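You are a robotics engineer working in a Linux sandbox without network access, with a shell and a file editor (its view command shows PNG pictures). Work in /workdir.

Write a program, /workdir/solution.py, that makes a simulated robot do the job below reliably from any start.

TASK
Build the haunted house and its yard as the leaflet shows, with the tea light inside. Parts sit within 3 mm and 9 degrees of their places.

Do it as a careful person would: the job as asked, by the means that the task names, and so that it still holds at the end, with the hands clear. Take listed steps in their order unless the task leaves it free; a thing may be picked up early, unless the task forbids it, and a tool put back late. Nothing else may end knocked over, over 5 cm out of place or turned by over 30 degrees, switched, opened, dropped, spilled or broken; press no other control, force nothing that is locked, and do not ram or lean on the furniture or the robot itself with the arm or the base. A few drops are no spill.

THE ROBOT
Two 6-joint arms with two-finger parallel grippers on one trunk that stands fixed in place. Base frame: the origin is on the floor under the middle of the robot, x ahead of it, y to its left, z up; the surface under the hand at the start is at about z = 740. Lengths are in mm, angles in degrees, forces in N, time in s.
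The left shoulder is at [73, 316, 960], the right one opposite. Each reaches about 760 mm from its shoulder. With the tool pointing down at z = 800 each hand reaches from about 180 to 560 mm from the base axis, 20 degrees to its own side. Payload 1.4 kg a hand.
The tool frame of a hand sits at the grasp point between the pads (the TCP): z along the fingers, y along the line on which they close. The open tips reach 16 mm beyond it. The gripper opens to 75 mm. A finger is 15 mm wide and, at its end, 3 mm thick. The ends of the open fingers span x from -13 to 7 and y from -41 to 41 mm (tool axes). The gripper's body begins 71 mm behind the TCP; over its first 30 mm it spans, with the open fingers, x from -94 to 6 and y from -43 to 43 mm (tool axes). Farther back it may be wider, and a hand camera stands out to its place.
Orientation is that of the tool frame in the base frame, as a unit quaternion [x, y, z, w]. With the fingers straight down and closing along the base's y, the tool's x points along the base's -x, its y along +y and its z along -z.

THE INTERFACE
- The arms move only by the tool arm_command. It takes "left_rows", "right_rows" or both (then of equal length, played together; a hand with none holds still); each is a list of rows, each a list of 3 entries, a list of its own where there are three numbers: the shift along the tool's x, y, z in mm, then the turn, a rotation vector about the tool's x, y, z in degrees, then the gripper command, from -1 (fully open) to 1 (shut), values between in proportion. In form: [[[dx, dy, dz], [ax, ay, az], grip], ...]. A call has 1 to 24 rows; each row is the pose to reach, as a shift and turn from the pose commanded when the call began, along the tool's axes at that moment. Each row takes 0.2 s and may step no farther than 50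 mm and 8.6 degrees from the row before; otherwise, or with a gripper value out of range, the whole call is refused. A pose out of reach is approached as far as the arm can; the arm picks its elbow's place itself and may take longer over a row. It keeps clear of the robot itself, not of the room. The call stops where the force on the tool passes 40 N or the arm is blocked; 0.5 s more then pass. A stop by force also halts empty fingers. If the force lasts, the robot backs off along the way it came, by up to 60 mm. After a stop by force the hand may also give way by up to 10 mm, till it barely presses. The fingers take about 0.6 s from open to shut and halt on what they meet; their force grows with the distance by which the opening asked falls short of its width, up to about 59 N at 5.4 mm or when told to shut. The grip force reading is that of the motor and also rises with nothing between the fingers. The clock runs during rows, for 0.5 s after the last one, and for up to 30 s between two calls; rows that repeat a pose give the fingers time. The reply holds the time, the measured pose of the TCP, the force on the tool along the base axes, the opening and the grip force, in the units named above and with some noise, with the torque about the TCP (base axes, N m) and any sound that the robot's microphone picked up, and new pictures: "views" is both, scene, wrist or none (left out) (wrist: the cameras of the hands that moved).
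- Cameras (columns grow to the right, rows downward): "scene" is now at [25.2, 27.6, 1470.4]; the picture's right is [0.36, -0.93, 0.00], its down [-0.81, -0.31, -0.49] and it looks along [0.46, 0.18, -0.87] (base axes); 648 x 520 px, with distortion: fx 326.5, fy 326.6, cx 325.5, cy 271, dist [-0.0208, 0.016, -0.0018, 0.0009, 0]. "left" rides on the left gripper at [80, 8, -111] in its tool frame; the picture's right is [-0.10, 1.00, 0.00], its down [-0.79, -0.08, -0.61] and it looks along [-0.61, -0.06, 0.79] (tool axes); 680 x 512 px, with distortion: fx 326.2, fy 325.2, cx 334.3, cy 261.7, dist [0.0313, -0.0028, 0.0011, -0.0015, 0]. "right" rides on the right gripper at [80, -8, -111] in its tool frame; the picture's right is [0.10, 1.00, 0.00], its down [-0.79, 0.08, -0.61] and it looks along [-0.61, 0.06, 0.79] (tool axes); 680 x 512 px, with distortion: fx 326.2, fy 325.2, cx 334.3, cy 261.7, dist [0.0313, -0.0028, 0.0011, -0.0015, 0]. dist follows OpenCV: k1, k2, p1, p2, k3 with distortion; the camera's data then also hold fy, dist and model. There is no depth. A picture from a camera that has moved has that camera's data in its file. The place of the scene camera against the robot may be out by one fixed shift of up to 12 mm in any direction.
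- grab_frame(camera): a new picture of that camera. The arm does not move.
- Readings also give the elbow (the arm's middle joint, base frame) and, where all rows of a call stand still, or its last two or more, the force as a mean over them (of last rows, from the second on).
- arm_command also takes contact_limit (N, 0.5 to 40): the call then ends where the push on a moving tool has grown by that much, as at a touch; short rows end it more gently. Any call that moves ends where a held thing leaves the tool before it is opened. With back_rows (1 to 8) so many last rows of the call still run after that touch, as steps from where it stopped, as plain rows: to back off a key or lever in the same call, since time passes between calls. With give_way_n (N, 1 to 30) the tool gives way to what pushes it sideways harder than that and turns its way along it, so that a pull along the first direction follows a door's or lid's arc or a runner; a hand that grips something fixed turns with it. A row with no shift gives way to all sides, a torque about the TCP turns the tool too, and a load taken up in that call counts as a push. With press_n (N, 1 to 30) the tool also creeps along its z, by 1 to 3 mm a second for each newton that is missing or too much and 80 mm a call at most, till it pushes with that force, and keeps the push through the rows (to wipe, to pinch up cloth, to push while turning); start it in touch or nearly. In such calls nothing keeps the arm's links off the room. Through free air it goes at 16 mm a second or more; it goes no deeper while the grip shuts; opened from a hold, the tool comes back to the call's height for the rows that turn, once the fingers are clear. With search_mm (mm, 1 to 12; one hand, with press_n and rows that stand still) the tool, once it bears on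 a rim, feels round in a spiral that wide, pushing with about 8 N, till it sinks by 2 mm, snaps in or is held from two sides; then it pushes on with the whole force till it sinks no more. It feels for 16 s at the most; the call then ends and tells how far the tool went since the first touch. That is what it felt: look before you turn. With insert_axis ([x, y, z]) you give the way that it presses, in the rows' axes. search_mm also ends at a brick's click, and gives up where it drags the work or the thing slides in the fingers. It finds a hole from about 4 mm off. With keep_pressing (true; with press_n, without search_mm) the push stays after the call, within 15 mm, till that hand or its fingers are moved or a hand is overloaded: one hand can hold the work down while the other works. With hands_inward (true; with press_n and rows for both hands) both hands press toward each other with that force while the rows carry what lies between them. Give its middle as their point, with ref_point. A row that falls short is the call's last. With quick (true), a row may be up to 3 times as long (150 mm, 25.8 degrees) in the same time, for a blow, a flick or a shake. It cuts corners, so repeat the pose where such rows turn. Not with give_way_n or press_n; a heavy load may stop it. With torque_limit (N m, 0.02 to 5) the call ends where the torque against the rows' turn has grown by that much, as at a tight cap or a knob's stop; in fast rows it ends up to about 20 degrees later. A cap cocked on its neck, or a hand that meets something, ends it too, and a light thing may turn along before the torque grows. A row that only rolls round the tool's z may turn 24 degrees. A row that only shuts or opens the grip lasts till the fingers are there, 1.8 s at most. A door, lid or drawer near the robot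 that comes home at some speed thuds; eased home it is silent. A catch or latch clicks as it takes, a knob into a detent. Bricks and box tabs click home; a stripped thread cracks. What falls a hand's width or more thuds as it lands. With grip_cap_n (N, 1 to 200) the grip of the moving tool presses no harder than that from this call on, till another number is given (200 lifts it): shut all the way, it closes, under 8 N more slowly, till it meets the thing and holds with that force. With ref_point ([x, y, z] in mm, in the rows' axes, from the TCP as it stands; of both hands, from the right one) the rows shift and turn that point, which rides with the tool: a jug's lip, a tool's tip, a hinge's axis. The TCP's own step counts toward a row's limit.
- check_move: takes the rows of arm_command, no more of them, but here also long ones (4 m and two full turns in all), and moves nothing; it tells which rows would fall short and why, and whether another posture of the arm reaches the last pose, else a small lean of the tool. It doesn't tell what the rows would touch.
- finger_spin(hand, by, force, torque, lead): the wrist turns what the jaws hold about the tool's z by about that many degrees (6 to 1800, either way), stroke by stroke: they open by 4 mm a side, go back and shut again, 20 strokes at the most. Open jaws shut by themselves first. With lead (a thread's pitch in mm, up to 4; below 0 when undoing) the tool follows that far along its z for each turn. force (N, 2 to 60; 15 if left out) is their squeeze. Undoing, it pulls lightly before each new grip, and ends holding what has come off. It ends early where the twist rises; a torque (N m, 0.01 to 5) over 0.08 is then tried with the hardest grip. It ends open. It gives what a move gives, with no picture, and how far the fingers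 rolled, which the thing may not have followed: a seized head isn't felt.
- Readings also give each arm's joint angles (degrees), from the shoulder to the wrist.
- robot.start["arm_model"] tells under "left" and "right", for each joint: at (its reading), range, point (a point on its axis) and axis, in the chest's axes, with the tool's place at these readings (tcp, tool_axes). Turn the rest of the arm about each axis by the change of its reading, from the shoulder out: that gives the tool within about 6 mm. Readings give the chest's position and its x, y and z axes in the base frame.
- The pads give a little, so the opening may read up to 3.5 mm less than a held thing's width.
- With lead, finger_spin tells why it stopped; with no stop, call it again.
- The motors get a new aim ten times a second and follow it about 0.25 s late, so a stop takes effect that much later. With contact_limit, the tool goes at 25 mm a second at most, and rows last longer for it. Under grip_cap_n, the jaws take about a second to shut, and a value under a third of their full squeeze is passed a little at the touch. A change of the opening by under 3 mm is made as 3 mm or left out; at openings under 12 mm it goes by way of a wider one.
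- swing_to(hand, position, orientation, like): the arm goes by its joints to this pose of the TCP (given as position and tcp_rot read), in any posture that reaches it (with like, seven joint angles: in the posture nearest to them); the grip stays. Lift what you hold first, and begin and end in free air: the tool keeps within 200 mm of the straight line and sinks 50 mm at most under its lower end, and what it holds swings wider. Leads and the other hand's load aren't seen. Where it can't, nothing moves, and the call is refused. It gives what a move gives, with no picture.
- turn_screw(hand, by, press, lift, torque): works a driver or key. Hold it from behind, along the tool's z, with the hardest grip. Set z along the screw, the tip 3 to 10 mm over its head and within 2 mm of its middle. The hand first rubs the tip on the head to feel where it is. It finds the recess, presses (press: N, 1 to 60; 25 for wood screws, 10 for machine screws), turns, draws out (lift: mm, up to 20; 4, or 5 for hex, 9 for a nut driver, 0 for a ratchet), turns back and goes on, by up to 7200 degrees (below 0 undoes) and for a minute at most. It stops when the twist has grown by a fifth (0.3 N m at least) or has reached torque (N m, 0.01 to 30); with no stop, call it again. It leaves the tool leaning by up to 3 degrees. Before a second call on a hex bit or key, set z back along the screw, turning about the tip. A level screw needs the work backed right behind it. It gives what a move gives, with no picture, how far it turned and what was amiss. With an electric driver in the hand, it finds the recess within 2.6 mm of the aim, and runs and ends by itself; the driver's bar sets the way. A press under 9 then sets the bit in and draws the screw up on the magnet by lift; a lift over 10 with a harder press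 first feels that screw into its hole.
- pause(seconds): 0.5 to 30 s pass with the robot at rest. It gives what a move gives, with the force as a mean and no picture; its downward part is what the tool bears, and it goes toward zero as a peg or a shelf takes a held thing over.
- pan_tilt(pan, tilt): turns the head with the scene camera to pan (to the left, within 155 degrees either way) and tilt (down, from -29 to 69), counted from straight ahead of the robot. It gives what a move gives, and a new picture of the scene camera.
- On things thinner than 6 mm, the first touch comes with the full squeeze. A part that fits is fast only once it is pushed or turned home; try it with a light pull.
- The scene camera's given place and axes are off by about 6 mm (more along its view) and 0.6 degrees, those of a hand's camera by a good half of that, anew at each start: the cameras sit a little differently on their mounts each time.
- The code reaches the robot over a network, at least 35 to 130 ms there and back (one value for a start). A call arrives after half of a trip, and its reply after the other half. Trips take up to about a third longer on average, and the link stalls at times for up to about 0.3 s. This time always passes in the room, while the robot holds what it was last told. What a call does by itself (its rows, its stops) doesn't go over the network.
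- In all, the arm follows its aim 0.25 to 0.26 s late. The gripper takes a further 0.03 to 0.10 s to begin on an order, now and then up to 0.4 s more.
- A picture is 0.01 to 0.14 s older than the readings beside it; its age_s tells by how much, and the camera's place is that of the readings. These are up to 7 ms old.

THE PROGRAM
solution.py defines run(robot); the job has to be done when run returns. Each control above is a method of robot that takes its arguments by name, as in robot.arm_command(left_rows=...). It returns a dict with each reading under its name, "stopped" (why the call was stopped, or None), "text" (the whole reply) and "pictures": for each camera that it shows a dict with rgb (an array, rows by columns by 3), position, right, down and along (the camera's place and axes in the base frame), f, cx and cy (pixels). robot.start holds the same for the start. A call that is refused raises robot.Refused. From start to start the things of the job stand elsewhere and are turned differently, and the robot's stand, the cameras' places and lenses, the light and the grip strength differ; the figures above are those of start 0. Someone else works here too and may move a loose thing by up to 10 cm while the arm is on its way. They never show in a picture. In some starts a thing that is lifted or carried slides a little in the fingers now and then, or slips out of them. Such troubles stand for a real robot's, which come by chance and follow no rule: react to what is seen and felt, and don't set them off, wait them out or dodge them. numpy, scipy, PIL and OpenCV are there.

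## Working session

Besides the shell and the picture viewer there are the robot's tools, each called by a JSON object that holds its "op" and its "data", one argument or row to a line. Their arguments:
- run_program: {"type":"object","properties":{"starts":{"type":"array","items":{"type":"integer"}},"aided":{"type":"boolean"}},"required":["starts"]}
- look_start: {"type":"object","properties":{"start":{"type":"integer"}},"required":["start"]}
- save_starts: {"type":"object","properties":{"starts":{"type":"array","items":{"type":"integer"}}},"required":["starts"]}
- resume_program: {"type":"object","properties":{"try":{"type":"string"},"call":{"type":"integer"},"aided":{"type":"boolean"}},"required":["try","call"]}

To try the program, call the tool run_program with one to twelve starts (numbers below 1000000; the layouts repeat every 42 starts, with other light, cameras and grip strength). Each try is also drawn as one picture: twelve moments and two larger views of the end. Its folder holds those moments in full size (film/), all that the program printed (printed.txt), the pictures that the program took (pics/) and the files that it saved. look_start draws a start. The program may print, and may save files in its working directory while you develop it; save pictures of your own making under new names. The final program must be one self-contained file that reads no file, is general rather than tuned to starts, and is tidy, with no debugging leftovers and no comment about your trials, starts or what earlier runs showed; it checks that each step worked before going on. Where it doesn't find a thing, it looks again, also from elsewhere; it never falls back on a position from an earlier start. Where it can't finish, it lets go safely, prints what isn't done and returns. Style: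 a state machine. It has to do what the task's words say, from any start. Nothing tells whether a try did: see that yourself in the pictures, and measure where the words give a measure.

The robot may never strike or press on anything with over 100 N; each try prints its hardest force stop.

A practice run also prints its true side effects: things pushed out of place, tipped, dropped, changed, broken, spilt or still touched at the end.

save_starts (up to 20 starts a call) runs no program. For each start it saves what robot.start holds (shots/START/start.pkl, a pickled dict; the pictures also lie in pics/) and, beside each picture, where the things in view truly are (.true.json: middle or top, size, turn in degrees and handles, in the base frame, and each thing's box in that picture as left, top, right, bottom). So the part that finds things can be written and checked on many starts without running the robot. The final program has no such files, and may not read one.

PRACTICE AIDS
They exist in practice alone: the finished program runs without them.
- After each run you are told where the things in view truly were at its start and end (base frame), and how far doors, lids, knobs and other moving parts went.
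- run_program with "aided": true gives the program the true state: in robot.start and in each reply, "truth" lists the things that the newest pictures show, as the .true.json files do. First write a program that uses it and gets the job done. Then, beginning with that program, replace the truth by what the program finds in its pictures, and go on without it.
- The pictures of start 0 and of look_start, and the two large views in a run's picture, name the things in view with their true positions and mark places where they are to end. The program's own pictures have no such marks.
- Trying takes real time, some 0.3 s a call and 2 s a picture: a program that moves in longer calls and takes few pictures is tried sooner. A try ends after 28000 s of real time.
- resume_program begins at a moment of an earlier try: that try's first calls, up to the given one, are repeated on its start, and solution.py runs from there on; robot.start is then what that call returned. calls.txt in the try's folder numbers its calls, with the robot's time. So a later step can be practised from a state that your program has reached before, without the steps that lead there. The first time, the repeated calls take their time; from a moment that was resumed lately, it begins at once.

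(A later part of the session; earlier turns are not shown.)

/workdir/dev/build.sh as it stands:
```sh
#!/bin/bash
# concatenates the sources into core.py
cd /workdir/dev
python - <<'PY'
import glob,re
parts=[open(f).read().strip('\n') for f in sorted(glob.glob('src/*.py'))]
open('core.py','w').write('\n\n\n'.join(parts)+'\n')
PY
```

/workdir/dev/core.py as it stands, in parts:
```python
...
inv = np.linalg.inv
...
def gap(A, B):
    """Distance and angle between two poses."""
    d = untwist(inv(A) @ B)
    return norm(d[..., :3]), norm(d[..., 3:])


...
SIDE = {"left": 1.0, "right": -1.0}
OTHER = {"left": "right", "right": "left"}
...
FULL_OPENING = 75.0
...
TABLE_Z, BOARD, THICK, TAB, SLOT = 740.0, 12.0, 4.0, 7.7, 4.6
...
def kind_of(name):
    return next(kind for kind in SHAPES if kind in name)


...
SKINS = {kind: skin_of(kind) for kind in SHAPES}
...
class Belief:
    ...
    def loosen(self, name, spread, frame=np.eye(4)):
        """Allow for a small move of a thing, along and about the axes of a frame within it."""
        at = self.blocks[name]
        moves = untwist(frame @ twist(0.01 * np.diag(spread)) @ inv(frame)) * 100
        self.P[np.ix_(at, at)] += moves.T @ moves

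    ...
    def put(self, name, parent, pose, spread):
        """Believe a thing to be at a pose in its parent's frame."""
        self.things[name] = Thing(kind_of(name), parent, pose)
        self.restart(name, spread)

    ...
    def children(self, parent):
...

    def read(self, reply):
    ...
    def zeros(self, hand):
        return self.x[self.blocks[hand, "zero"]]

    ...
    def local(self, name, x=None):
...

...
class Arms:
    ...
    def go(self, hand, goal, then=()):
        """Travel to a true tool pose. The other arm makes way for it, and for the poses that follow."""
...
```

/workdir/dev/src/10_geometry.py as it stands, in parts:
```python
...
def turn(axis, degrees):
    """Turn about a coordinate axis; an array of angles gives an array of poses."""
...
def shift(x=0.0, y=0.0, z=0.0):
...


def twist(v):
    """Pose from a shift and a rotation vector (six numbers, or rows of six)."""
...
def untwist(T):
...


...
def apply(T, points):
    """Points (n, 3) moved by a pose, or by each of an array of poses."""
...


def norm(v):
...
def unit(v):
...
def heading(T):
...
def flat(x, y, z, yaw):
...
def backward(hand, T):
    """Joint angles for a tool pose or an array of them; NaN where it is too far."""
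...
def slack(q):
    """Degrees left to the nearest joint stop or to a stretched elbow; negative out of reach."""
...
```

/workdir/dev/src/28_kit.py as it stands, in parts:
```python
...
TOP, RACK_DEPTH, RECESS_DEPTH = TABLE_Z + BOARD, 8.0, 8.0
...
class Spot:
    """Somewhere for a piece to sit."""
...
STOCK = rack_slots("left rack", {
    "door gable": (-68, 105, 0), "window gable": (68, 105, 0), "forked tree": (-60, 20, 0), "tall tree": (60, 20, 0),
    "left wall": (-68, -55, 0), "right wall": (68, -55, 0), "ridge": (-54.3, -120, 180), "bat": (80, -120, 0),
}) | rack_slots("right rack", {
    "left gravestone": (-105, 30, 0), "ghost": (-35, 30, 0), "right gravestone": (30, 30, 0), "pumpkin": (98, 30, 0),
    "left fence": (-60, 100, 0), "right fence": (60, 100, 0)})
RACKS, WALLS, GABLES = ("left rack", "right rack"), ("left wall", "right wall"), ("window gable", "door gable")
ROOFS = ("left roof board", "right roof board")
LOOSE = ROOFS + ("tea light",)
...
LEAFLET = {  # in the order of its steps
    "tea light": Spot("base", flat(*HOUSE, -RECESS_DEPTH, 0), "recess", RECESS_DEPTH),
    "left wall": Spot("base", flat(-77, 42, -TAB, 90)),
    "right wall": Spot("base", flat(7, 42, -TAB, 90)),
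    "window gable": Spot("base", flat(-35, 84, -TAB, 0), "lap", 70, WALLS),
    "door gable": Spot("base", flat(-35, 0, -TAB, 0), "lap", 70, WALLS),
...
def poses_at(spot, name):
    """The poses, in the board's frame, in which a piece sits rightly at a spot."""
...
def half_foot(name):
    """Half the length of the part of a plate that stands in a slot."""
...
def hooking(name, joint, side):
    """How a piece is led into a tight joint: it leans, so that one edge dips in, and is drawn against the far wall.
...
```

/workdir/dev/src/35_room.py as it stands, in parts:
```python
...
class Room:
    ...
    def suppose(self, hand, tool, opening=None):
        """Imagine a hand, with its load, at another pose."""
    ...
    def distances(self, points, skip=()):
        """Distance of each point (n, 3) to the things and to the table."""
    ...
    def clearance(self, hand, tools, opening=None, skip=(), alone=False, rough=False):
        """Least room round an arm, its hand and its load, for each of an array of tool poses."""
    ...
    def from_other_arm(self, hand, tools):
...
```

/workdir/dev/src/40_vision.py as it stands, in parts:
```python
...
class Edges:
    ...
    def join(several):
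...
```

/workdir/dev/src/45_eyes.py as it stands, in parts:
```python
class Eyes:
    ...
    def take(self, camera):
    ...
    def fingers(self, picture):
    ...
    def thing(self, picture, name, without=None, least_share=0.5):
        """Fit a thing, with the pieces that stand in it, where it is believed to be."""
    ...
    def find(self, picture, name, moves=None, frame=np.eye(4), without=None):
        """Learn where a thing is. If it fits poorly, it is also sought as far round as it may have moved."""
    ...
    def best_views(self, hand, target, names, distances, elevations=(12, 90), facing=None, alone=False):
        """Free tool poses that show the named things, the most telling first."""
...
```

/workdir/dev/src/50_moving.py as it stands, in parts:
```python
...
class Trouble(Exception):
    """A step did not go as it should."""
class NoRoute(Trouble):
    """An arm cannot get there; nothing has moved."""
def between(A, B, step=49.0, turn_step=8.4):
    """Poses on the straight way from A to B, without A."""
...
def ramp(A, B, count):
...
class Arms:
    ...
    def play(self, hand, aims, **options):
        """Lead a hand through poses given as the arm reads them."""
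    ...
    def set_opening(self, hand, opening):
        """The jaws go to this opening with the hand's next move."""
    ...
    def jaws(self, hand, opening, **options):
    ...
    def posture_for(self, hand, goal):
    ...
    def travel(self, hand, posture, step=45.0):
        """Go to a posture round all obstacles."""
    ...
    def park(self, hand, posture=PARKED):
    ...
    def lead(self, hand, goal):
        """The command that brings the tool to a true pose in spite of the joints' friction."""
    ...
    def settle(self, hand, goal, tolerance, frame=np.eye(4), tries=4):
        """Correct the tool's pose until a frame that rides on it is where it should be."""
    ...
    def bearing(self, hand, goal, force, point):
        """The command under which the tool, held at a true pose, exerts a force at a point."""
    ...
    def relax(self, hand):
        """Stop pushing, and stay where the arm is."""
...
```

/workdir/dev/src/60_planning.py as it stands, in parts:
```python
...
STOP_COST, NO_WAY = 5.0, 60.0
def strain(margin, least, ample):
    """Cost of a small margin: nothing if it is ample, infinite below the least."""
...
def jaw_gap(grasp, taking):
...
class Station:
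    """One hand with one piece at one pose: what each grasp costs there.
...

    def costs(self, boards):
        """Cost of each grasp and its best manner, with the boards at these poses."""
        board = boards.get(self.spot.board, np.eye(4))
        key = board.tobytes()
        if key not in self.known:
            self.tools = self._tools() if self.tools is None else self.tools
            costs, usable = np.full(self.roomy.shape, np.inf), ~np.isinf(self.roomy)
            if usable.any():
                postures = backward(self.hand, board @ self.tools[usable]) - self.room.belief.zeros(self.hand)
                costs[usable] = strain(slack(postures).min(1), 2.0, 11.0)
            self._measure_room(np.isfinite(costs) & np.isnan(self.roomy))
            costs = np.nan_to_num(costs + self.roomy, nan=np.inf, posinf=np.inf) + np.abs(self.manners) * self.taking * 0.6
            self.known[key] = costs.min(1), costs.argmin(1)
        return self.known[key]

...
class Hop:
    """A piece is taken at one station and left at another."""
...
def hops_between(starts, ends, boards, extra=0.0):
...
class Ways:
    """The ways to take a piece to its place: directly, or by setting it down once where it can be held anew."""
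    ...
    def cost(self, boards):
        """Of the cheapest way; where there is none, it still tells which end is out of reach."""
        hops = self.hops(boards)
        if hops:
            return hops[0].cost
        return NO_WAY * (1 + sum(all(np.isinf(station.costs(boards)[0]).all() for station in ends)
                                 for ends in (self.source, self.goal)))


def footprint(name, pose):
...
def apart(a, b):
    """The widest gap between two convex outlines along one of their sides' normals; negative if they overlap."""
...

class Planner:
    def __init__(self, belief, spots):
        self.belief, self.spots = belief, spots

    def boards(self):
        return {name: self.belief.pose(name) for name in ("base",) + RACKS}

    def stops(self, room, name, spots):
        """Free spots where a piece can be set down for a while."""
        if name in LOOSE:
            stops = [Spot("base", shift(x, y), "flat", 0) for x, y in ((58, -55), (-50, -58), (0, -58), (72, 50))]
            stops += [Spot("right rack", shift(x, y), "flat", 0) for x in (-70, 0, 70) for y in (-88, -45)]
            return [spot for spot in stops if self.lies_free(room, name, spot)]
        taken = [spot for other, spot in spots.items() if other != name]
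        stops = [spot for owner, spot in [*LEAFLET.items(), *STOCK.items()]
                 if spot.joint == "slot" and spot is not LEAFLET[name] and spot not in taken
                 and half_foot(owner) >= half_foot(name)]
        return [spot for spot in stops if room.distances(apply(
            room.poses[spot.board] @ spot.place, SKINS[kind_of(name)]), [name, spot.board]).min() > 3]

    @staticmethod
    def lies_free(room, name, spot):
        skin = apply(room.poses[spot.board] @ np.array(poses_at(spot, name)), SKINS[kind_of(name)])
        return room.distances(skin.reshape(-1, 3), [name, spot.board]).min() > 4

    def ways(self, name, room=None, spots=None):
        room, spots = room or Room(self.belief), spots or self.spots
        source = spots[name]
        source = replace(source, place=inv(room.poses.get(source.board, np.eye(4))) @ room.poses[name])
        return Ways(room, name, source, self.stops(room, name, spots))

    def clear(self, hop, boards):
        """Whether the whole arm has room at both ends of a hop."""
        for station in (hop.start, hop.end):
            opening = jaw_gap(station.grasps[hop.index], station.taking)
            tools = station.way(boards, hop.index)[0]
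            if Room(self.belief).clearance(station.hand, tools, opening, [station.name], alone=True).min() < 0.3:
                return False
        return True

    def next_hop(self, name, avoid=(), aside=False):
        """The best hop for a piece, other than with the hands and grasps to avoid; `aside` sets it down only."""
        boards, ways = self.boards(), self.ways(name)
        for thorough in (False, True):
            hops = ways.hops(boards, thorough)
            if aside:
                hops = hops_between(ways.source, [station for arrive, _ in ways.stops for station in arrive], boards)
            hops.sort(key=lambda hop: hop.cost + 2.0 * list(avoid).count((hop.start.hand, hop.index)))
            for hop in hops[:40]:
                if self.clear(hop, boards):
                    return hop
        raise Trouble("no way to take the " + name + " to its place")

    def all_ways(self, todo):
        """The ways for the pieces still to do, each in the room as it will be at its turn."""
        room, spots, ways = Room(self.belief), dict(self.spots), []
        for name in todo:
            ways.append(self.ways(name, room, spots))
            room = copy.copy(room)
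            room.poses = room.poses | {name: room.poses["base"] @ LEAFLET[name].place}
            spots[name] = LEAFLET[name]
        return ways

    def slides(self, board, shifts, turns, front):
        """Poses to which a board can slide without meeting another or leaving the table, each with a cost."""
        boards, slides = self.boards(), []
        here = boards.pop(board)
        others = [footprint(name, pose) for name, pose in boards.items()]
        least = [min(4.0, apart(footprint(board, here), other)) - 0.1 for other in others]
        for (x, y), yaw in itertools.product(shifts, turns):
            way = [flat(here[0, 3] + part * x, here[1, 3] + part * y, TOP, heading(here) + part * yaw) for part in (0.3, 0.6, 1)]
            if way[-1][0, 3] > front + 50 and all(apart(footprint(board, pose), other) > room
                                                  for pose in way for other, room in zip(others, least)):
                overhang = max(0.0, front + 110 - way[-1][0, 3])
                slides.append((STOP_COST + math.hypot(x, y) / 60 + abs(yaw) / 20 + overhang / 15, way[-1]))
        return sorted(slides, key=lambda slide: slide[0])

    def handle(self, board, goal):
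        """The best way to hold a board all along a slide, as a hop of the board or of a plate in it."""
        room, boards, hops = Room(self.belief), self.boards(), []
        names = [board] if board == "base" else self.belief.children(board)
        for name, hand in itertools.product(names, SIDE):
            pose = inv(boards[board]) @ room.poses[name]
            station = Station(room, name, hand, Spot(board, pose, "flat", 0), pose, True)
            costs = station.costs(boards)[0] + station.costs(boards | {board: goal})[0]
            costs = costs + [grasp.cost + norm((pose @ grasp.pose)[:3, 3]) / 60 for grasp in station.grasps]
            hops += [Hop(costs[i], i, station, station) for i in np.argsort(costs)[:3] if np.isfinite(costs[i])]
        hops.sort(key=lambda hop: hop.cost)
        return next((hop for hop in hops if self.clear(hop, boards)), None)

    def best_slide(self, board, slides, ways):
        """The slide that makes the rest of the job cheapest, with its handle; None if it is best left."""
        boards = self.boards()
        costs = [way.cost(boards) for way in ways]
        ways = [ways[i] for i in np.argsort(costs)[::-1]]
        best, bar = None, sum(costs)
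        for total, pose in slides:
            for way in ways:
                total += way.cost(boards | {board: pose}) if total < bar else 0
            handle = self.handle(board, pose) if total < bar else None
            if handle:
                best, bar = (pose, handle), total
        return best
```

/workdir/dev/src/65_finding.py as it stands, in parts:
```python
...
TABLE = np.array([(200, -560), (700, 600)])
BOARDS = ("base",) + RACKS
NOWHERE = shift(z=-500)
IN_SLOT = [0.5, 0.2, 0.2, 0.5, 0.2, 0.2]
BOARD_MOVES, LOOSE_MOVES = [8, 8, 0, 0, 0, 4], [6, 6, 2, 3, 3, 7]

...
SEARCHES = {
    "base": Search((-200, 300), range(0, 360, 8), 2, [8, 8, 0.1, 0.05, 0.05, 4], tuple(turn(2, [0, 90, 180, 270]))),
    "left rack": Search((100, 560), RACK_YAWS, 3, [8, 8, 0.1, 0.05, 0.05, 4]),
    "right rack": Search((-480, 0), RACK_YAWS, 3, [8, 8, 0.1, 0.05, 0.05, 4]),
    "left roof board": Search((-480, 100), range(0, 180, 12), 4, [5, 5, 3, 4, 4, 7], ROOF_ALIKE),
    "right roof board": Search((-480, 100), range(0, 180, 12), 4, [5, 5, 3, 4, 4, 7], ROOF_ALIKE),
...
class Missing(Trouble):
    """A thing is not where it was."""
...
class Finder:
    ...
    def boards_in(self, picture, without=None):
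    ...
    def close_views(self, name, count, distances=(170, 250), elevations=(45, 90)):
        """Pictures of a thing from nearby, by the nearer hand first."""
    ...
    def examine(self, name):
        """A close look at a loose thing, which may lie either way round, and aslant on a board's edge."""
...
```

```bash
cd /workdir/dev && cat > src/70_skills.py <<'E'
# --------------------------------------------------------------------------
# Skills: taking hold, measuring what is held, fitting it, letting go
# --------------------------------------------------------------------------

IN_FINGERS = np.array([0.7, 0.2, 0.7, 0.3, 0.7, 0.3])  # doubt about a held piece, in the tool's axes
SLIPS = np.array([1.0, 0, 1.0, 0, 1.5, 0])  # how it may slide there
LOOSE_IN_PLACE = [1.5, 1.5, 2.5, 3, 2.5, 2]
SEATED = [0.3, 0.3, 0.15, 0.6, 0.2, 0.4]
NUDGED = [1.0, 1.0, 0, 0, 0, 0.5]
SOFT_GRIP, FULL_GRIP = 25, 200


class Dropped(Trouble):
    """The hand has lost what it held."""


class Hand:
    """One hand at work on one thing."""

    def __init__(self, finder, side, name, grasp):
        self.finder, self.belief, self.arms, self.eyes = finder, finder.belief, finder.arms, finder.eyes
        self.side, self.name, self.grasp = side, name, grasp

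    def holds(self):
        return self.belief.things[self.name].parent == self.side

    def check_grip(self):
        if abs(self.belief.arms[self.side].opening + 1 - self.grasp.width) > 1.8 + 0.07 * self.grasp.width:
            raise Dropped(f"the {self.name} is not between the fingers")

    def tool_for(self, pose):
        """Where the tool is when the held piece is at this pose."""
        return pose @ inv(self.belief.local(self.name))

    def way_out(self, tool):
        """A straight way or two from a grasp to free air: along the fingers, then up."""
        room, ways = Room(self.belief), []
        opening = (1 - self.arms.grips[self.side]) * FULL_OPENING / 2
        for back, up in itertools.product((0, 20, 40, 60, 85), (0, 25, 50, 80, 110)):
            way = [tool @ shift(z=-back), shift(z=up) @ tool @ shift(z=-back)]
            if back + up > 35 and slack(backward(self.side, np.array(way)) - self.belief.zeros(self.side)).min() > 1:
                passed = np.array(between(tool, way[0], 12) + between(*way, 12))
                free = room.clearance(self.side, passed, opening, alone=True)
                ways.append((math.hypot(back, up) / 8 + 1.2 * up / 50 - min(free[-1], 18) - 5 * min(free.min(), 4), way))
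        if not ways:
            raise NoRoute(f"no way to the {self.name}")
        return min(ways, key=lambda entry: entry[0])[1]

    def sight(self):
        """Find the thing, or the board it stands in, in the hand's own picture."""
        picture = self.eyes.take(self.side)
        self.eyes.fingers(picture)
        board = self.belief.things[self.name].parent or self.name
        if board in LOOSE:
            self.finder.boards_in(picture)
        if not self.eyes.find(picture, board, LOOSE_MOVES if board in LOOSE else BOARD_MOVES):
            return False
        if board != self.name:
            self.eyes.find(picture, self.name)
        return True

    def take_hold(self, lean):
        def grip():
            return self.belief.pose(self.name) @ turn(0, lean) @ self.grasp.pose

        self.arms.set_opening(self.side, jaw_gap(self.grasp, True))
        planned = grip()
        corner, start = self.way_out(planned)
        self.arms.go(self.side, start, [corner, planned])
        if not self.sight():
            raise Missing(self.belief.things[self.name].parent or self.name)
        if gap(planned, grip())[0] > 12:
            raise Trouble(f"the {self.name} has moved")
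        self.arms.slide(self.side, grip() @ inv(planned) @ corner, grip())
        self.sight()
        self.arms.settle(self.side, grip(), (2.0, 0.9, 2.0))
        self.arms.jaws(self.side, 0, grip_cap_n=SOFT_GRIP if self.name == "tea light" else FULL_GRIP)
        self.check_grip()

    def attach(self):
        """The pads have centred the piece and set it square between them."""
        off = untwist(inv(self.belief.pose(self.side)) @ self.belief.pose(self.name) @ self.grasp.pose)
        self.belief.put(self.name, self.side, twist(off * (1, 0, 1, 0, 1, 0)) @ inv(self.grasp.pose), [0] * 6)
        self.belief.loosen(self.name, IN_FINGERS, self.grasp.pose)

    def draw_out(self, spot, height):
        """Lift the piece straight out of its joint."""
        up = (self.belief.pose(spot.board) @ spot.place)[:3, 2] if spot.board else np.array([0, 0, 1.0])
        self.arms.slide(self.side, shift(*height * up) @ self.belief.pose(self.side), step=6)
        self.check_grip()

    def let_go(self):
        self.arms.relax(self.side)
        self.arms.jaws(self.side, jaw_gap(self.grasp, False), grip_cap_n=FULL_GRIP)

    def withdraw(self):
        self.arms.slide(self.side, *self.way_out(self.belief.pose(self.side)), step=12)

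    def drag(self, board, goal):
        """Slide a board over the table."""
        here = self.belief.pose(board)
        hold, pull = inv(here) @ self.belief.pose(self.side), unit(goal[:3, 3] - here[:3, 3])
        force = (2.0 if board == "base" else 4.0) * pull + (0, 0, 0.7)
        self.arms.play(self.side, [self.arms.bearing(self.side, pose @ hold, force, pose[:3, 3])
                                   for pose in [here] + between(here, goal, 10, 2.5)])
        self.let_go()
        moved = self.belief.pose(self.side) @ inv(hold)
        self.belief.put(board, None, flat(*moved[:2, 3], TOP, heading(moved)), [2.5, 2.5, 0.1, 0.05, 0.05, 1.5])
        self.withdraw()


class Fitting:
    """A held piece is fitted at a spot, watched by the other hand's camera."""

    def __init__(self, hand, spot, pose, manner):
        self.hand, self.spot, self.pose, self.manner = hand, spot, pose, manner
        self.belief, self.arms, self.eyes = hand.belief, hand.arms, hand.eyes
        self.side, self.name, self.watcher = hand.side, hand.name, None

    def seat(self):
        """Where the piece is to end; a cross-lap follows the pieces that it goes onto."""
        belief, mouth, offset = self.belief, self.pose @ shift(z=self.spot.stroke), np.zeros(3)
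        for mate in self.spot.mates:
            moved = inv(mouth) @ belief.local(mate) @ inv(belief.things[mate].nominal) @ mouth
            offset[:2] += np.clip(moved[:2, 3], -2.5, 2.5) / len(self.spot.mates)
        return belief.pose(self.spot.board) @ self.pose @ shift(*offset)

    def state(self):
        """The piece's offsets and turns from its seat."""
        return untwist(inv(self.seat()) @ self.belief.pose(self.name))

    def tool(self, relative):
        return self.hand.tool_for(self.seat() @ relative)

    def leaning(self, along, across, height, lean=None):
        """A pose at the joint's mouth; `across` counts toward the wall that the edge is drawn against."""
        if not self.manner:
            return shift(z=self.spot.stroke + height)
        edge, draw, full_lean, dip = hooking(self.name, self.spot.joint, self.manner)
        lean, dip = (full_lean, dip) if lean is None else (math.copysign(lean, full_lean), 0)
        return shift(z=self.spot.stroke) @ leaning(edge, lean, dip, (along * bool(dip), across * draw, height))

    def push(self, relative, force):
        """The command that holds the piece at a pose and has it push with a force, in the seat's axes."""
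        seat = self.seat()
        point = apply(seat @ relative, [(0, 0, 0)])[0]
        return self.arms.bearing(self.side, self.tool(relative), seat[:3, :3] @ force, point)

    def arrive(self):
        self.arms.go(self.side, self.tool(self.leaning(-1.5, -2.8, 13)), [self.tool(np.eye(4))])
        self.hand.check_grip()

    def post_watcher(self):
        """The other hand goes where it sees the piece's face and the board, clear of all that is to come."""
        other, piece, seated = OTHER[self.side], self.belief.pose(self.name), self.tool(np.eye(4))
        busy = np.array([self.belief.pose(self.side), seated, seated @ shift(z=-60), shift(z=70) @ seated])
        middle = apply(np.array([piece, self.seat()]), SKINS[kind_of(self.name)]).mean((0, 1))
        views = self.eyes.best_views(other, middle, [self.name, self.name, self.spot.board], (160, 360),
                                     facing=None if self.name in LOOSE else piece[:3, 1])
        self.watcher = None
        for view in views[:8]:
            if Room(self.belief).suppose(other, view).from_other_arm(self.side, busy).min() > 10:
                try:
                    self.arms.travel(other, self.arms.posture_for(other, view))
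                    self.watcher = other
                    return
                except NoRoute:
                    continue

    def look(self):
        """Pictures of the piece and its joint; tells by how many cameras the board and the piece were seen."""
        seen = Counter()
        for camera in filter(None, (self.watcher, self.side)):
            picture = self.eyes.take(camera)
            seen["board"] += bool(self.eyes.find(picture, self.spot.board, BOARD_MOVES))
            for mate in self.spot.mates:
                self.eyes.find(picture, mate)
            seen[camera] += bool(self.eyes.find(picture, self.name, 6 * SLIPS, self.hand.grasp.pose))
        return seen

    def measure(self):
        """Make sure of where the piece sits in the fingers and where its joint is."""
        self.belief.loosen(self.name, SLIPS, self.hand.grasp.pose)
        self.belief.loosen(self.spot.board, NUDGED)
        for attempt in range(3):
            if attempt or self.watcher is None:
                self.post_watcher()
            seen = self.look()
            if seen["board"] and (seen[self.watcher] or seen[self.side] and (attempt or self.name in LOOSE)):
                return
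        if not seen["board"]:
            raise Missing(self.spot.board)

    def hover(self, relative, tolerance, point=(0, 0, 0)):
        self.arms.slide(self.side, self.tool(relative))
        self.arms.settle(self.side, self.tool(relative), tolerance, self.belief.local(self.name) @ shift(*point), 3)

    def follow(self, *legs):
        """Go through commands, each reached in its number of rows."""
        aims = [self.arms.aims[self.side]]
        for aim, rows in legs:
            aims += ramp(aims[-1], aim, rows)
        self.arms.play(self.side, aims[1:])
        self.hand.check_grip()

    def wiggle(self, relative, press, sideways):
        """Press, and rub round in a figure of eight."""
        self.follow(*((self.push(relative @ turn(2, 0.9 * math.cos(3 * phase)),
                                 (0.6 * sideways * math.sin(2 * phase), sideways * math.sin(phase), -press)), 1)
                      for phase in np.linspace(0, 2 * math.pi, 13)))

    def press_home(self, press):
        """Press the piece down where it is, upright; tells whether it is home."""
        for _ in range(2):
            x, y = np.clip(self.state()[:2], -1.5, 1.5)
            self.follow((self.push(shift(x, y), (0, 0, -press)), 3))
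            if self.state()[2] < 1.5:
                return True
            self.wiggle(shift(x, y), press + 0.5, 0.6 * press)
        return self.state()[2] < 1.5

    def hook(self):
        """Dip the leading edge into the joint, draw it against the far wall, and right the piece there."""
        edge, draw, _, dip = hooking(self.name, self.spot.joint, self.manner)
        pull = 1.5 if self.spot.joint == "pegs" else 2.0
        landing = self.leaning(-1.5, -2.8, 0)
        self.hover(self.leaning(-1.5, -2.8, 3), (1.3, 1.6, 2.5), edge)
        self.follow((self.arms.lead(self.side, self.tool(landing)), 1), (self.push(landing, (0, 0, -2.5)), 2),
                    (self.push(self.leaning(0, 0.3, -1.2), (0.7 * bool(dip), pull * draw, -2.5)), 4))
        self.follow((self.push(self.leaning(0, 0.3, -3, 3.0), (0, 1.0 * draw, -3.3)), 5))
        for sideways in (1.2, 1.9):
            if self.state()[2] < self.spot.stroke - 3.2 or norm(self.state()[:2]) > 4:
                break
            self.wiggle(self.leaning(0, 0, -3, 2.0), 3.3, sideways)
        return self.state()[2] < self.spot.stroke - 3.2 and norm(self.state()[:2]) < 4 and self.press_home(2.7)

    def lower(self):
        """Lower the piece in short steps; where it is held up, centre it anew, and then rub it in."""
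        stroke, stalls = self.spot.stroke, 0
        press = 1.5 if self.name == "bat" else 3.0
        self.hover(shift(z=stroke + 4), (0.9, 0.7, 2.5))
        while self.state()[2] > 1.5:
            wanted = max(self.state()[2] - 9, -2.0)
            self.arms.slide(self.side, self.tool(shift(z=wanted)), step=5)
            self.hand.check_grip()
            height = self.state()[2]
            if height < max(wanted + 3.5, 1.5):
                continue
            stalls += 1
            if stalls > 5:
                return False
            if height < stroke - 4 and (height < TAB + 1.5 or stalls > 2):
                self.wiggle(shift(z=height), press, 0.3 * press + 0.35 * stalls)
            else:
                self.hover(shift(z=height + 3), 9.0)
                self.belief.loosen(self.spot.board, NUDGED)
                self.look()
                self.hover(shift(z=height + 3), (0.6, 0.6, 2.5))
        return True

    def set_down(self):
        self.follow((self.arms.lead(self.side, self.tool(np.eye(4))), 3), (self.push(np.eye(4), (0, 0, -2.0)), 2))
        return self.state()[2] < 3

    def insert(self):
        """Tells whether the piece went home, by feel and by sight."""
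        if not (self.set_down if self.spot.joint == "flat" else self.hook if self.manner else self.lower)():
            return False
        self.belief.loosen(self.name, SLIPS, self.hand.grasp.pose)
        self.belief.loosen(self.spot.board, NUDGED)
        self.look()
        return self.state()[2] < 3 and norm(self.state()[:2]) < 3

    def back_out(self):
        self.arms.relax(self.side)
        self.hand.draw_out(self.spot, max(self.spot.stroke + 12 - self.state()[2], 4))
        self.arms.slide(self.side, self.tool(self.leaning(-1.5, -2.8, 13)))

    def release(self):
        self.hand.let_go()
        self.belief.put(self.name, self.spot.board, self.pose, SEATED)
        self.hand.withdraw()
E
cat > src/80_job.py <<'E'
# --------------------------------------------------------------------------
# The job, as a state machine
# --------------------------------------------------------------------------

MOST_TROUBLES, MOST_FITTINGS = 6, 6  # for one piece


class State(Enum):
    SURVEY = auto()
    CALIBRATE = auto()
    ARRANGE = auto()
    PLAN = auto()
    PICK = auto()
    CARRY = auto()
    FIT = auto()
    CHECK = auto()
    RECOVER = auto()
    INSPECT = auto()
    FINISH = auto()
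    END = auto()


class Job:
    def __init__(self, robot):
        rng = np.random.default_rng(1)
        self.robot, self.belief = robot, Belief()
        self.arms, self.eyes = Arms(robot, self.belief, rng), Eyes(robot, self.belief, rng)
        self.finder = Finder(robot, self.belief, self.arms, self.eyes)
        self.spots = STOCK | {name: LYING for name in LOOSE}
        self.planner = Planner(self.belief, self.spots)
        self.todo, self.undone = list(LEAFLET), []
        self.missing, self.unexamined, self.uncalibrated = list(SEARCHES), set(LOOSE), list(SIDE)
        self.arranged, self.inspections = False, 0
        self.troubles, self.tried = Counter(), {name: [] for name in LEAFLET}
        self.hop = self.hand = self.fitting = self.trouble = None

    def run(self):
        state = State.SURVEY
        while state is not State.END:
            state = self.step(state)

    def step(self, state):
        try:
            return getattr(self, state.name.lower())()
        except (Trouble, self.robot.Refused) as trouble:
            print(f"{state.name.lower()}: {trouble}")
            self.trouble = trouble
            self.troubles[self.current()] += 1
            if self.troubles[self.current()] > MOST_TROUBLES + 4:
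                return State.END if state is State.FINISH else State.FINISH
            return State.RECOVER

    def current(self):
        return self.todo[0] if self.todo else None

    def holding(self):
        return self.hand is not None and self.hand.holds()

    def give_up(self, name):
        """Leave a piece out, and with it those that rest on it."""
        if name in self.todo:
            self.todo.remove(name)
            self.undone.append(name)
        for other in (other for other, spot in LEAFLET.items() if name in spot.mates):
            self.give_up(other)

    def survey(self):
        self.unexamined |= set(self.missing) & set(LOOSE)
        self.missing = self.finder.survey(self.missing)
        if set(self.missing) & set(BOARDS):
            print("not found:", ", ".join(self.missing))
            return State.FINISH
        for name in self.missing:
            self.unexamined.discard(name)
            self.give_up(name)
        self.missing = []
        return State.CARRY if self.holding() else State.CALIBRATE

    def calibrate(self):
        while self.uncalibrated:
            self.finder.calibrate(self.uncalibrated[0])
            self.uncalibrated.pop(0)
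        for name in sorted(self.unexamined):
            self.finder.examine(name)
            self.unexamined.discard(name)
        return State.PLAN if self.arranged else State.ARRANGE

    def arrange(self):
        """Draw the base, or a rack, nearer where the arms could not do the rest well."""
        board, goal, hop = self.planner.arrangement(self.todo, self.finder.front)
        if board is None:
            self.arranged = True
            return State.PLAN
        for name in self.planner.swept(board, goal):
            self.hop = self.planner.next_hop(name, self.tried[name], aside=True)
            return State.PICK
        self.hand = Hand(self.finder, hop.start.hand, hop.start.name, hop.start.grasps[hop.index])
        self.hand.take_hold(0)
        self.hand.drag(board, goal)
        self.planner.slid[board] += 1
        if not self.hand.sight():
            raise Missing(board)
        self.unexamined |= {name for name in LOOSE if self.spots[name] is not LEAFLET[name] and board == "right rack"}
        return State.CALIBRATE

    def plan(self):
        if self.troubles[self.current()] >= MOST_TROUBLES:
            self.give_up(self.current())
        if not self.todo:
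            return State.INSPECT
        name = self.planner.in_the_way(self.current())
        self.hop = self.planner.next_hop(name or self.current(), self.tried[name or self.current()], aside=bool(name))
        return State.PICK

    def pick(self):
        start, index = self.hop.start, self.hop.index
        self.hand = Hand(self.finder, start.hand, start.name, start.grasps[index])
        self.tried[start.name].append((start.hand, index))
        self.hand.take_hold(start.way(self.planner.boards(), index)[1])
        self.hand.attach()
        self.hand.draw_out(start.spot, start.spot.stroke + 16)
        return State.CARRY

    def carry(self):
        end = self.planner.end_for(self.hop)
        self.fitting = Fitting(self.hand, end.spot, end.pose, end.way(self.planner.boards(), self.hop.index)[1])
        self.fitting.arrive()
        return State.FIT

    def fit(self):
        for _ in range(MOST_FITTINGS):
            self.fitting.measure()
            if self.fitting.insert():
                self.spots[self.hand.name] = self.fitting.spot
                self.fitting.release()
                return State.CHECK
            self.fitting.back_out()
        raise Trouble(f"the {self.hand.name} does not go in")

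    def check(self):
        name, fitting = self.hand.name, self.fitting
        if not self.finder.confirm(name, [camera for camera in (fitting.watcher, fitting.side) if camera]):
            raise Trouble(f"the {name} does not sit in its place")
        if fitting.spot is LEAFLET[name]:
            self.todo.remove(name)
        return State.PLAN if self.arranged else State.ARRANGE

    def recover(self):
        if self.holding():
            try:
                self.hand.check_grip()
            except Dropped:
                self.belief.put(self.hand.name, None, NOWHERE, [0] * 6)
                self.give_up(self.hand.name)
        if self.hand is not None and not self.holding() and self.arms.grips[self.hand.side] == 1:
            self.hand.let_go()
            self.hand.withdraw()
        if isinstance(self.trouble, Missing):
            self.missing = [name for name in SEARCHES if name == self.trouble.name or name in self.missing]
        if self.missing:
            return State.SURVEY
        if self.holding():
            return State.CARRY if self.troubles[self.current()] < MOST_TROUBLES else State.FINISH
        return State.CALIBRATE

    def inspect(self):
        return State.FINISH

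    def finish(self):
        if self.holding():
            self.hand.let_go()
        for hand in SIDE:
            self.arms.park(hand)
        if self.undone + self.todo:
            print("Not done:", ", ".join(self.undone + self.todo))
        else:
            print("The haunted house and its yard are built.")
        return State.END


def run(robot):
    Job(robot).run()
E
python - <<'E'
def sub(path, old, new, count=1):
    s=open(path).read()
    assert old in s, (path, old)
    open(path,'w').write(s.replace(old,new,count))
p='/workdir/dev/src/60_planning.py'
s=open(p).read()
s=s[:s.index('class Planner:')]+'''class Planner:
    def __init__(self, belief, spots):
        self.belief, self.spots, self.slid = belief, spots, Counter()

    def boards(self):
        return {name: self.belief.pose(name) for name in BOARDS}

    def stops(self, room, name, spots, aside=False):
        """Free spots where a piece can be set down for a while."""
        if name in LOOSE:
            stops = [Spot("right rack", shift(x, y), "flat", 0) for x in (-75, -50, 0, 50, 75) for y in (-88, -45)]
            stops += [Spot("base", shift(x, y), "flat", 0) for x, y in ((58, -55), (-50, -58), (0, -58), (72, 50)) if not aside]
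            return [spot for spot in stops if self.lies_free(room, name, spot)]
        taken = [spot for other, spot in spots.items() if other != name]
        stops = [spot for owner, spot in [*LEAFLET.items(), *STOCK.items()]
                 if spot.joint == "slot" and spot is not LEAFLET[name] and spot not in taken
                 and half_foot(owner) >= half_foot(name)]
        return [spot for spot in stops if room.distances(apply(
            room.poses[spot.board] @ spot.place, SKINS[kind_of(name)]), [name, spot.board]).min() > 3]

    @staticmethod
    def lies_free(room, name, spot):
        skin = apply(room.poses[spot.board] @ np.array(poses_at(spot, name)), SKINS[kind_of(name)]) + (0, 0, 5)
        return room.distances(skin.reshape(-1, 3), [name, spot.board]).min() > 4

    def ways(self, name, room=None, spots=None, aside=False):
        room, spots = room or Room(self.belief), spots or self.spots
        source = spots[name]
        source = replace(source, place=inv(room.poses.get(source.board, np.eye(4))) @ room.poses[name])
        return Ways(room, name, source, self.stops(room, name, spots, aside))

    def clear(self, station, index):
        """Whether the whole arm has room at a station."""
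        room, opening = Room(self.belief), jaw_gap(station.grasps[index], station.taking)
        room.loads[station.hand] = []
        tools = station.way(self.boards(), index)[0]
        return room.clearance(station.hand, tools, opening, [station.name], alone=True).min() > 0.3

    def next_hop(self, name, tried=(), aside=False):
        """The best hop for a piece, rather with a hand and grasp not yet tried; `aside` only sets it down."""
        boards, ways = self.boards(), self.ways(name, aside=aside)
        for thorough in (False, True):
            hops = ways.hops(boards, thorough)
            if aside:
                hops = hops_between(ways.source, [station for arrive, _ in ways.stops for station in arrive], boards)
            hops.sort(key=lambda hop: hop.cost + 2.0 * tried.count((hop.start.hand, hop.index)))
            for hop in hops[:40]:
                if self.clear(hop.start, hop.index) and self.clear(hop.end, hop.index):
                    return hop
        raise Trouble(f"no way to take the {name} to its place")

    def end_for(self, hop):
        """Where a held piece goes: as planned if that is still in reach, else to its place or to a stop."""
        boards, ways = self.boards(), self.ways(hop.end.name)
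        ends = [hop.end] + ways.goal + [station for arrive, _ in ways.stops for station in arrive]
        for end in (end for end in ends if end.hand == hop.end.hand):
            if np.isfinite(end.costs(boards)[0][hop.index]) and self.clear(end, hop.index):
                return end
        if np.isfinite(hop.end.costs(boards, -0.5)[0][hop.index]):
            return hop.end
        raise Trouble(f"nowhere to put the {hop.end.name}")

    def in_the_way(self, name):
        """A loose thing that lies where this piece is to go, or None."""
        room = Room(self.belief)
        skin = apply(room.poses["base"] @ LEAFLET[name].place, SKINS[kind_of(name)])
        for other in (other for other in LOOSE if other != name and self.spots[other] is not LEAFLET[other]):
            if room.distances(skin + (0, 0, 15), [thing for thing in room.poses if thing != other]).min() < 8:
                return other
        return None

    def all_ways(self, todo):
        """The ways for the pieces still to do, each in the room as it will be at its turn."""
        room, spots, ways = Room(self.belief), dict(self.spots), []
        for name in todo:
            ways.append(self.ways(name, room, spots))
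            room = copy.copy(room)
            room.poses = room.poses | {name: room.poses["base"] @ LEAFLET[name].place}
            spots[name] = LEAFLET[name]
        return ways

    def passing(self, board, goal):
        """A board's outlines on its way to a pose."""
        return [footprint(board, pose) for pose in ramp(self.belief.pose(board), goal, 3)]

    def swept(self, board, goal):
        """The loose things that a sliding board would meet."""
        lying = [name for name in LOOSE if self.spots[name] is not LEAFLET[name] and board != "right rack"]
        return [name for name in lying if min(
            apart(outline, footprint(name, self.belief.pose(name))) for outline in self.passing(board, goal)) < 6]

    def slides(self, board, shifts, turns, front):
        """Poses to which a board can slide without meeting another or leaving the table, each with a cost."""
        boards, slides = self.boards(), []
        here = boards.pop(board)
        others = [footprint(name, pose) for name, pose in boards.items()]
        least = [min(4.0, apart(footprint(board, here), other)) - 0.1 for other in others]
        for (x, y), yaw in itertools.product(shifts, turns):
            goal = flat(here[0, 3] + x, here[1, 3] + y, TOP, heading(here) + yaw)
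            if goal[0, 3] > front + 50 and all(apart(outline, other) > room for outline in self.passing(board, goal)
                                               for other, room in zip(others, least)):
                overhang = max(0.0, front + 110 - goal[0, 3])
                slides.append((STOP_COST * (1 + len(self.swept(board, goal)) + 3 * self.slid[board])
                               + math.hypot(x, y) / 60 + abs(yaw) / 20 + overhang / 15, goal))
        return sorted(slides, key=lambda slide: slide[0])

    def handle(self, board, goal):
        """The best way to hold a board all along a slide, as a hop of the board or of a plate in it."""
        room, boards, hops = Room(self.belief), self.boards(), []
        names = [board] if board == "base" else self.belief.children(board)
        for name, hand in itertools.product(names, SIDE):
            pose = inv(boards[board]) @ room.poses[name]
            station = Station(room, name, hand, Spot(board, pose, "flat", 0), pose, True)
            costs = station.costs(boards)[0] + station.costs(boards | {board: goal})[0]
            costs = costs + [grasp.cost + norm((pose @ grasp.pose)[:3, 3]) / 60 for grasp in station.grasps]
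            hops += [Hop(costs[i], i, station, station) for i in np.argsort(costs)[:3] if np.isfinite(costs[i])]
        hops.sort(key=lambda hop: hop.cost)
        return next((hop for hop in hops if self.clear(hop.start, hop.index)), None)

    def best_slide(self, board, slides, ways):
        """The slide that makes the rest of the job cheapest, with its handle; None if it is best left."""
        boards = self.boards()
        costs = [way.cost(boards) for way in ways]
        ways = [ways[i] for i in np.argsort(costs)[::-1]]
        best, bar = None, sum(costs)
        for total, pose in slides:
            for way in ways:
                total += way.cost(boards | {board: pose}) if total < bar else 0
            handle = self.handle(board, pose) if total < bar else None
            if handle:
                best, bar = (board, pose, handle), total
        return best

    def arrangement(self, todo, front):
        """The next board to slide, with where to and how to hold it."""
        ways, boards = self.all_ways(todo), self.boards()
        for rack in RACKS:
            if any(self.spots[way.name].board == rack and way.out_of_reach(way.source, boards) for way in ways):
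                shifts = [(x, y) for x in (-15, -30, -42) for y in (-20, 0, 20) if math.hypot(x, y) < 47]
                slide = self.slid[rack] == 0 and self.best_slide(rack, self.slides(rack, shifts, (-8, 0, 8), front), ways)
                if slide:
                    return slide
        shifts = itertools.product(range(0, -220, -30), range(-60, 61, 20))
        return (self.best_slide("base", self.slides("base", shifts, range(-20, 21, 10), front), ways)
                if self.slid["base"] < 3 else None) or (None, None, None)
'''
open(p,'w').write(s)
sub(p,'''        return NO_WAY * (1 + sum(all(np.isinf(station.costs(boards)[0]).all() for station in ends)
                                 for ends in (self.source, self.goal)))
''','''        return NO_WAY * (1 + self.out_of_reach(self.source, boards) + self.out_of_reach(self.goal, boards))

    @staticmethod
    def out_of_reach(stations, boards):
        return all(np.isinf(station.costs(boards)[0]).all() for station in stations)
''')
sub(p,'def costs(self, boards):','def costs(self, boards, least_slack=2.0):')
sub(p,'key = board.tobytes()','key = board.tobytes(), least_slack')
sub(p,'strain(slack(postures).min(1), 2.0, 11.0)','strain(slack(postures).min(1), least_slack, 11.0)')
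sub('/workdir/dev/src/28_kit.py','''ROOFS = ("left roof''','''BOARDS, LYING = ("base",) + RACKS, Spot(None, np.eye(4), "flat", 0)
ROOFS = ("left roof''')
f='/workdir/dev/src/65_finding.py'
sub(f,'BOARDS = ("base",) + RACKS\n','')
open(f,'a').write('''
    def offset(self, picture, name):
        """How far a piece is seen from the place it was put in: distance and angle, or None if it is not seen."""
        belief = self.belief
        if not self.eyes.find(picture, belief.things[name].parent, BOARD_MOVES, without=name):
            return None
        before = belief.x.copy(), belief.P.copy()
        belief.loosen(name, LOOSE_IN_PLACE * (1, 1, 1, 1, 1, name != "tea light"))
        fit = self.eyes.find(picture, name)
        middle = shift(*SKINS[kind_of(name)].mean(0))
        offset = gap(belief.things[name].nominal @ middle, belief.local(name) @ middle)
        belief.x, belief.P = before
        return offset if fit else None

    def confirm(self, name, cameras):
        """Whether a piece sits where it was put, by pictures from where the hands are and, if need be, from elsewhere."""
        against = 0
        for picture in itertools.chain(map(self.eyes.take, cameras), self.close_views(name, 2, (170, 300), (20, 70))):
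            offset = self.offset(picture, name)
            if offset is not None and offset[0] < 2.0 and offset[1] < 4:
                self.eyes.find(picture, name)
                return True
            against += offset is not None
            if against > 1:
                break
        return False
''')
sub(f,'BOARD_MOVES, LOOSE_MOVES','LOOSE_IN_PLACE = np.array([1.5, 1.5, 2.5, 3, 2.5, 2])\nBOARD_MOVES, LOOSE_MOVES')
sub('/workdir/dev/src/70_skills.py','LOOSE_IN_PLACE = [1.5, 1.5, 2.5, 3, 2.5, 2]\n','')
E
./build.sh; python -c "import core"
```

```text
(no output)
```

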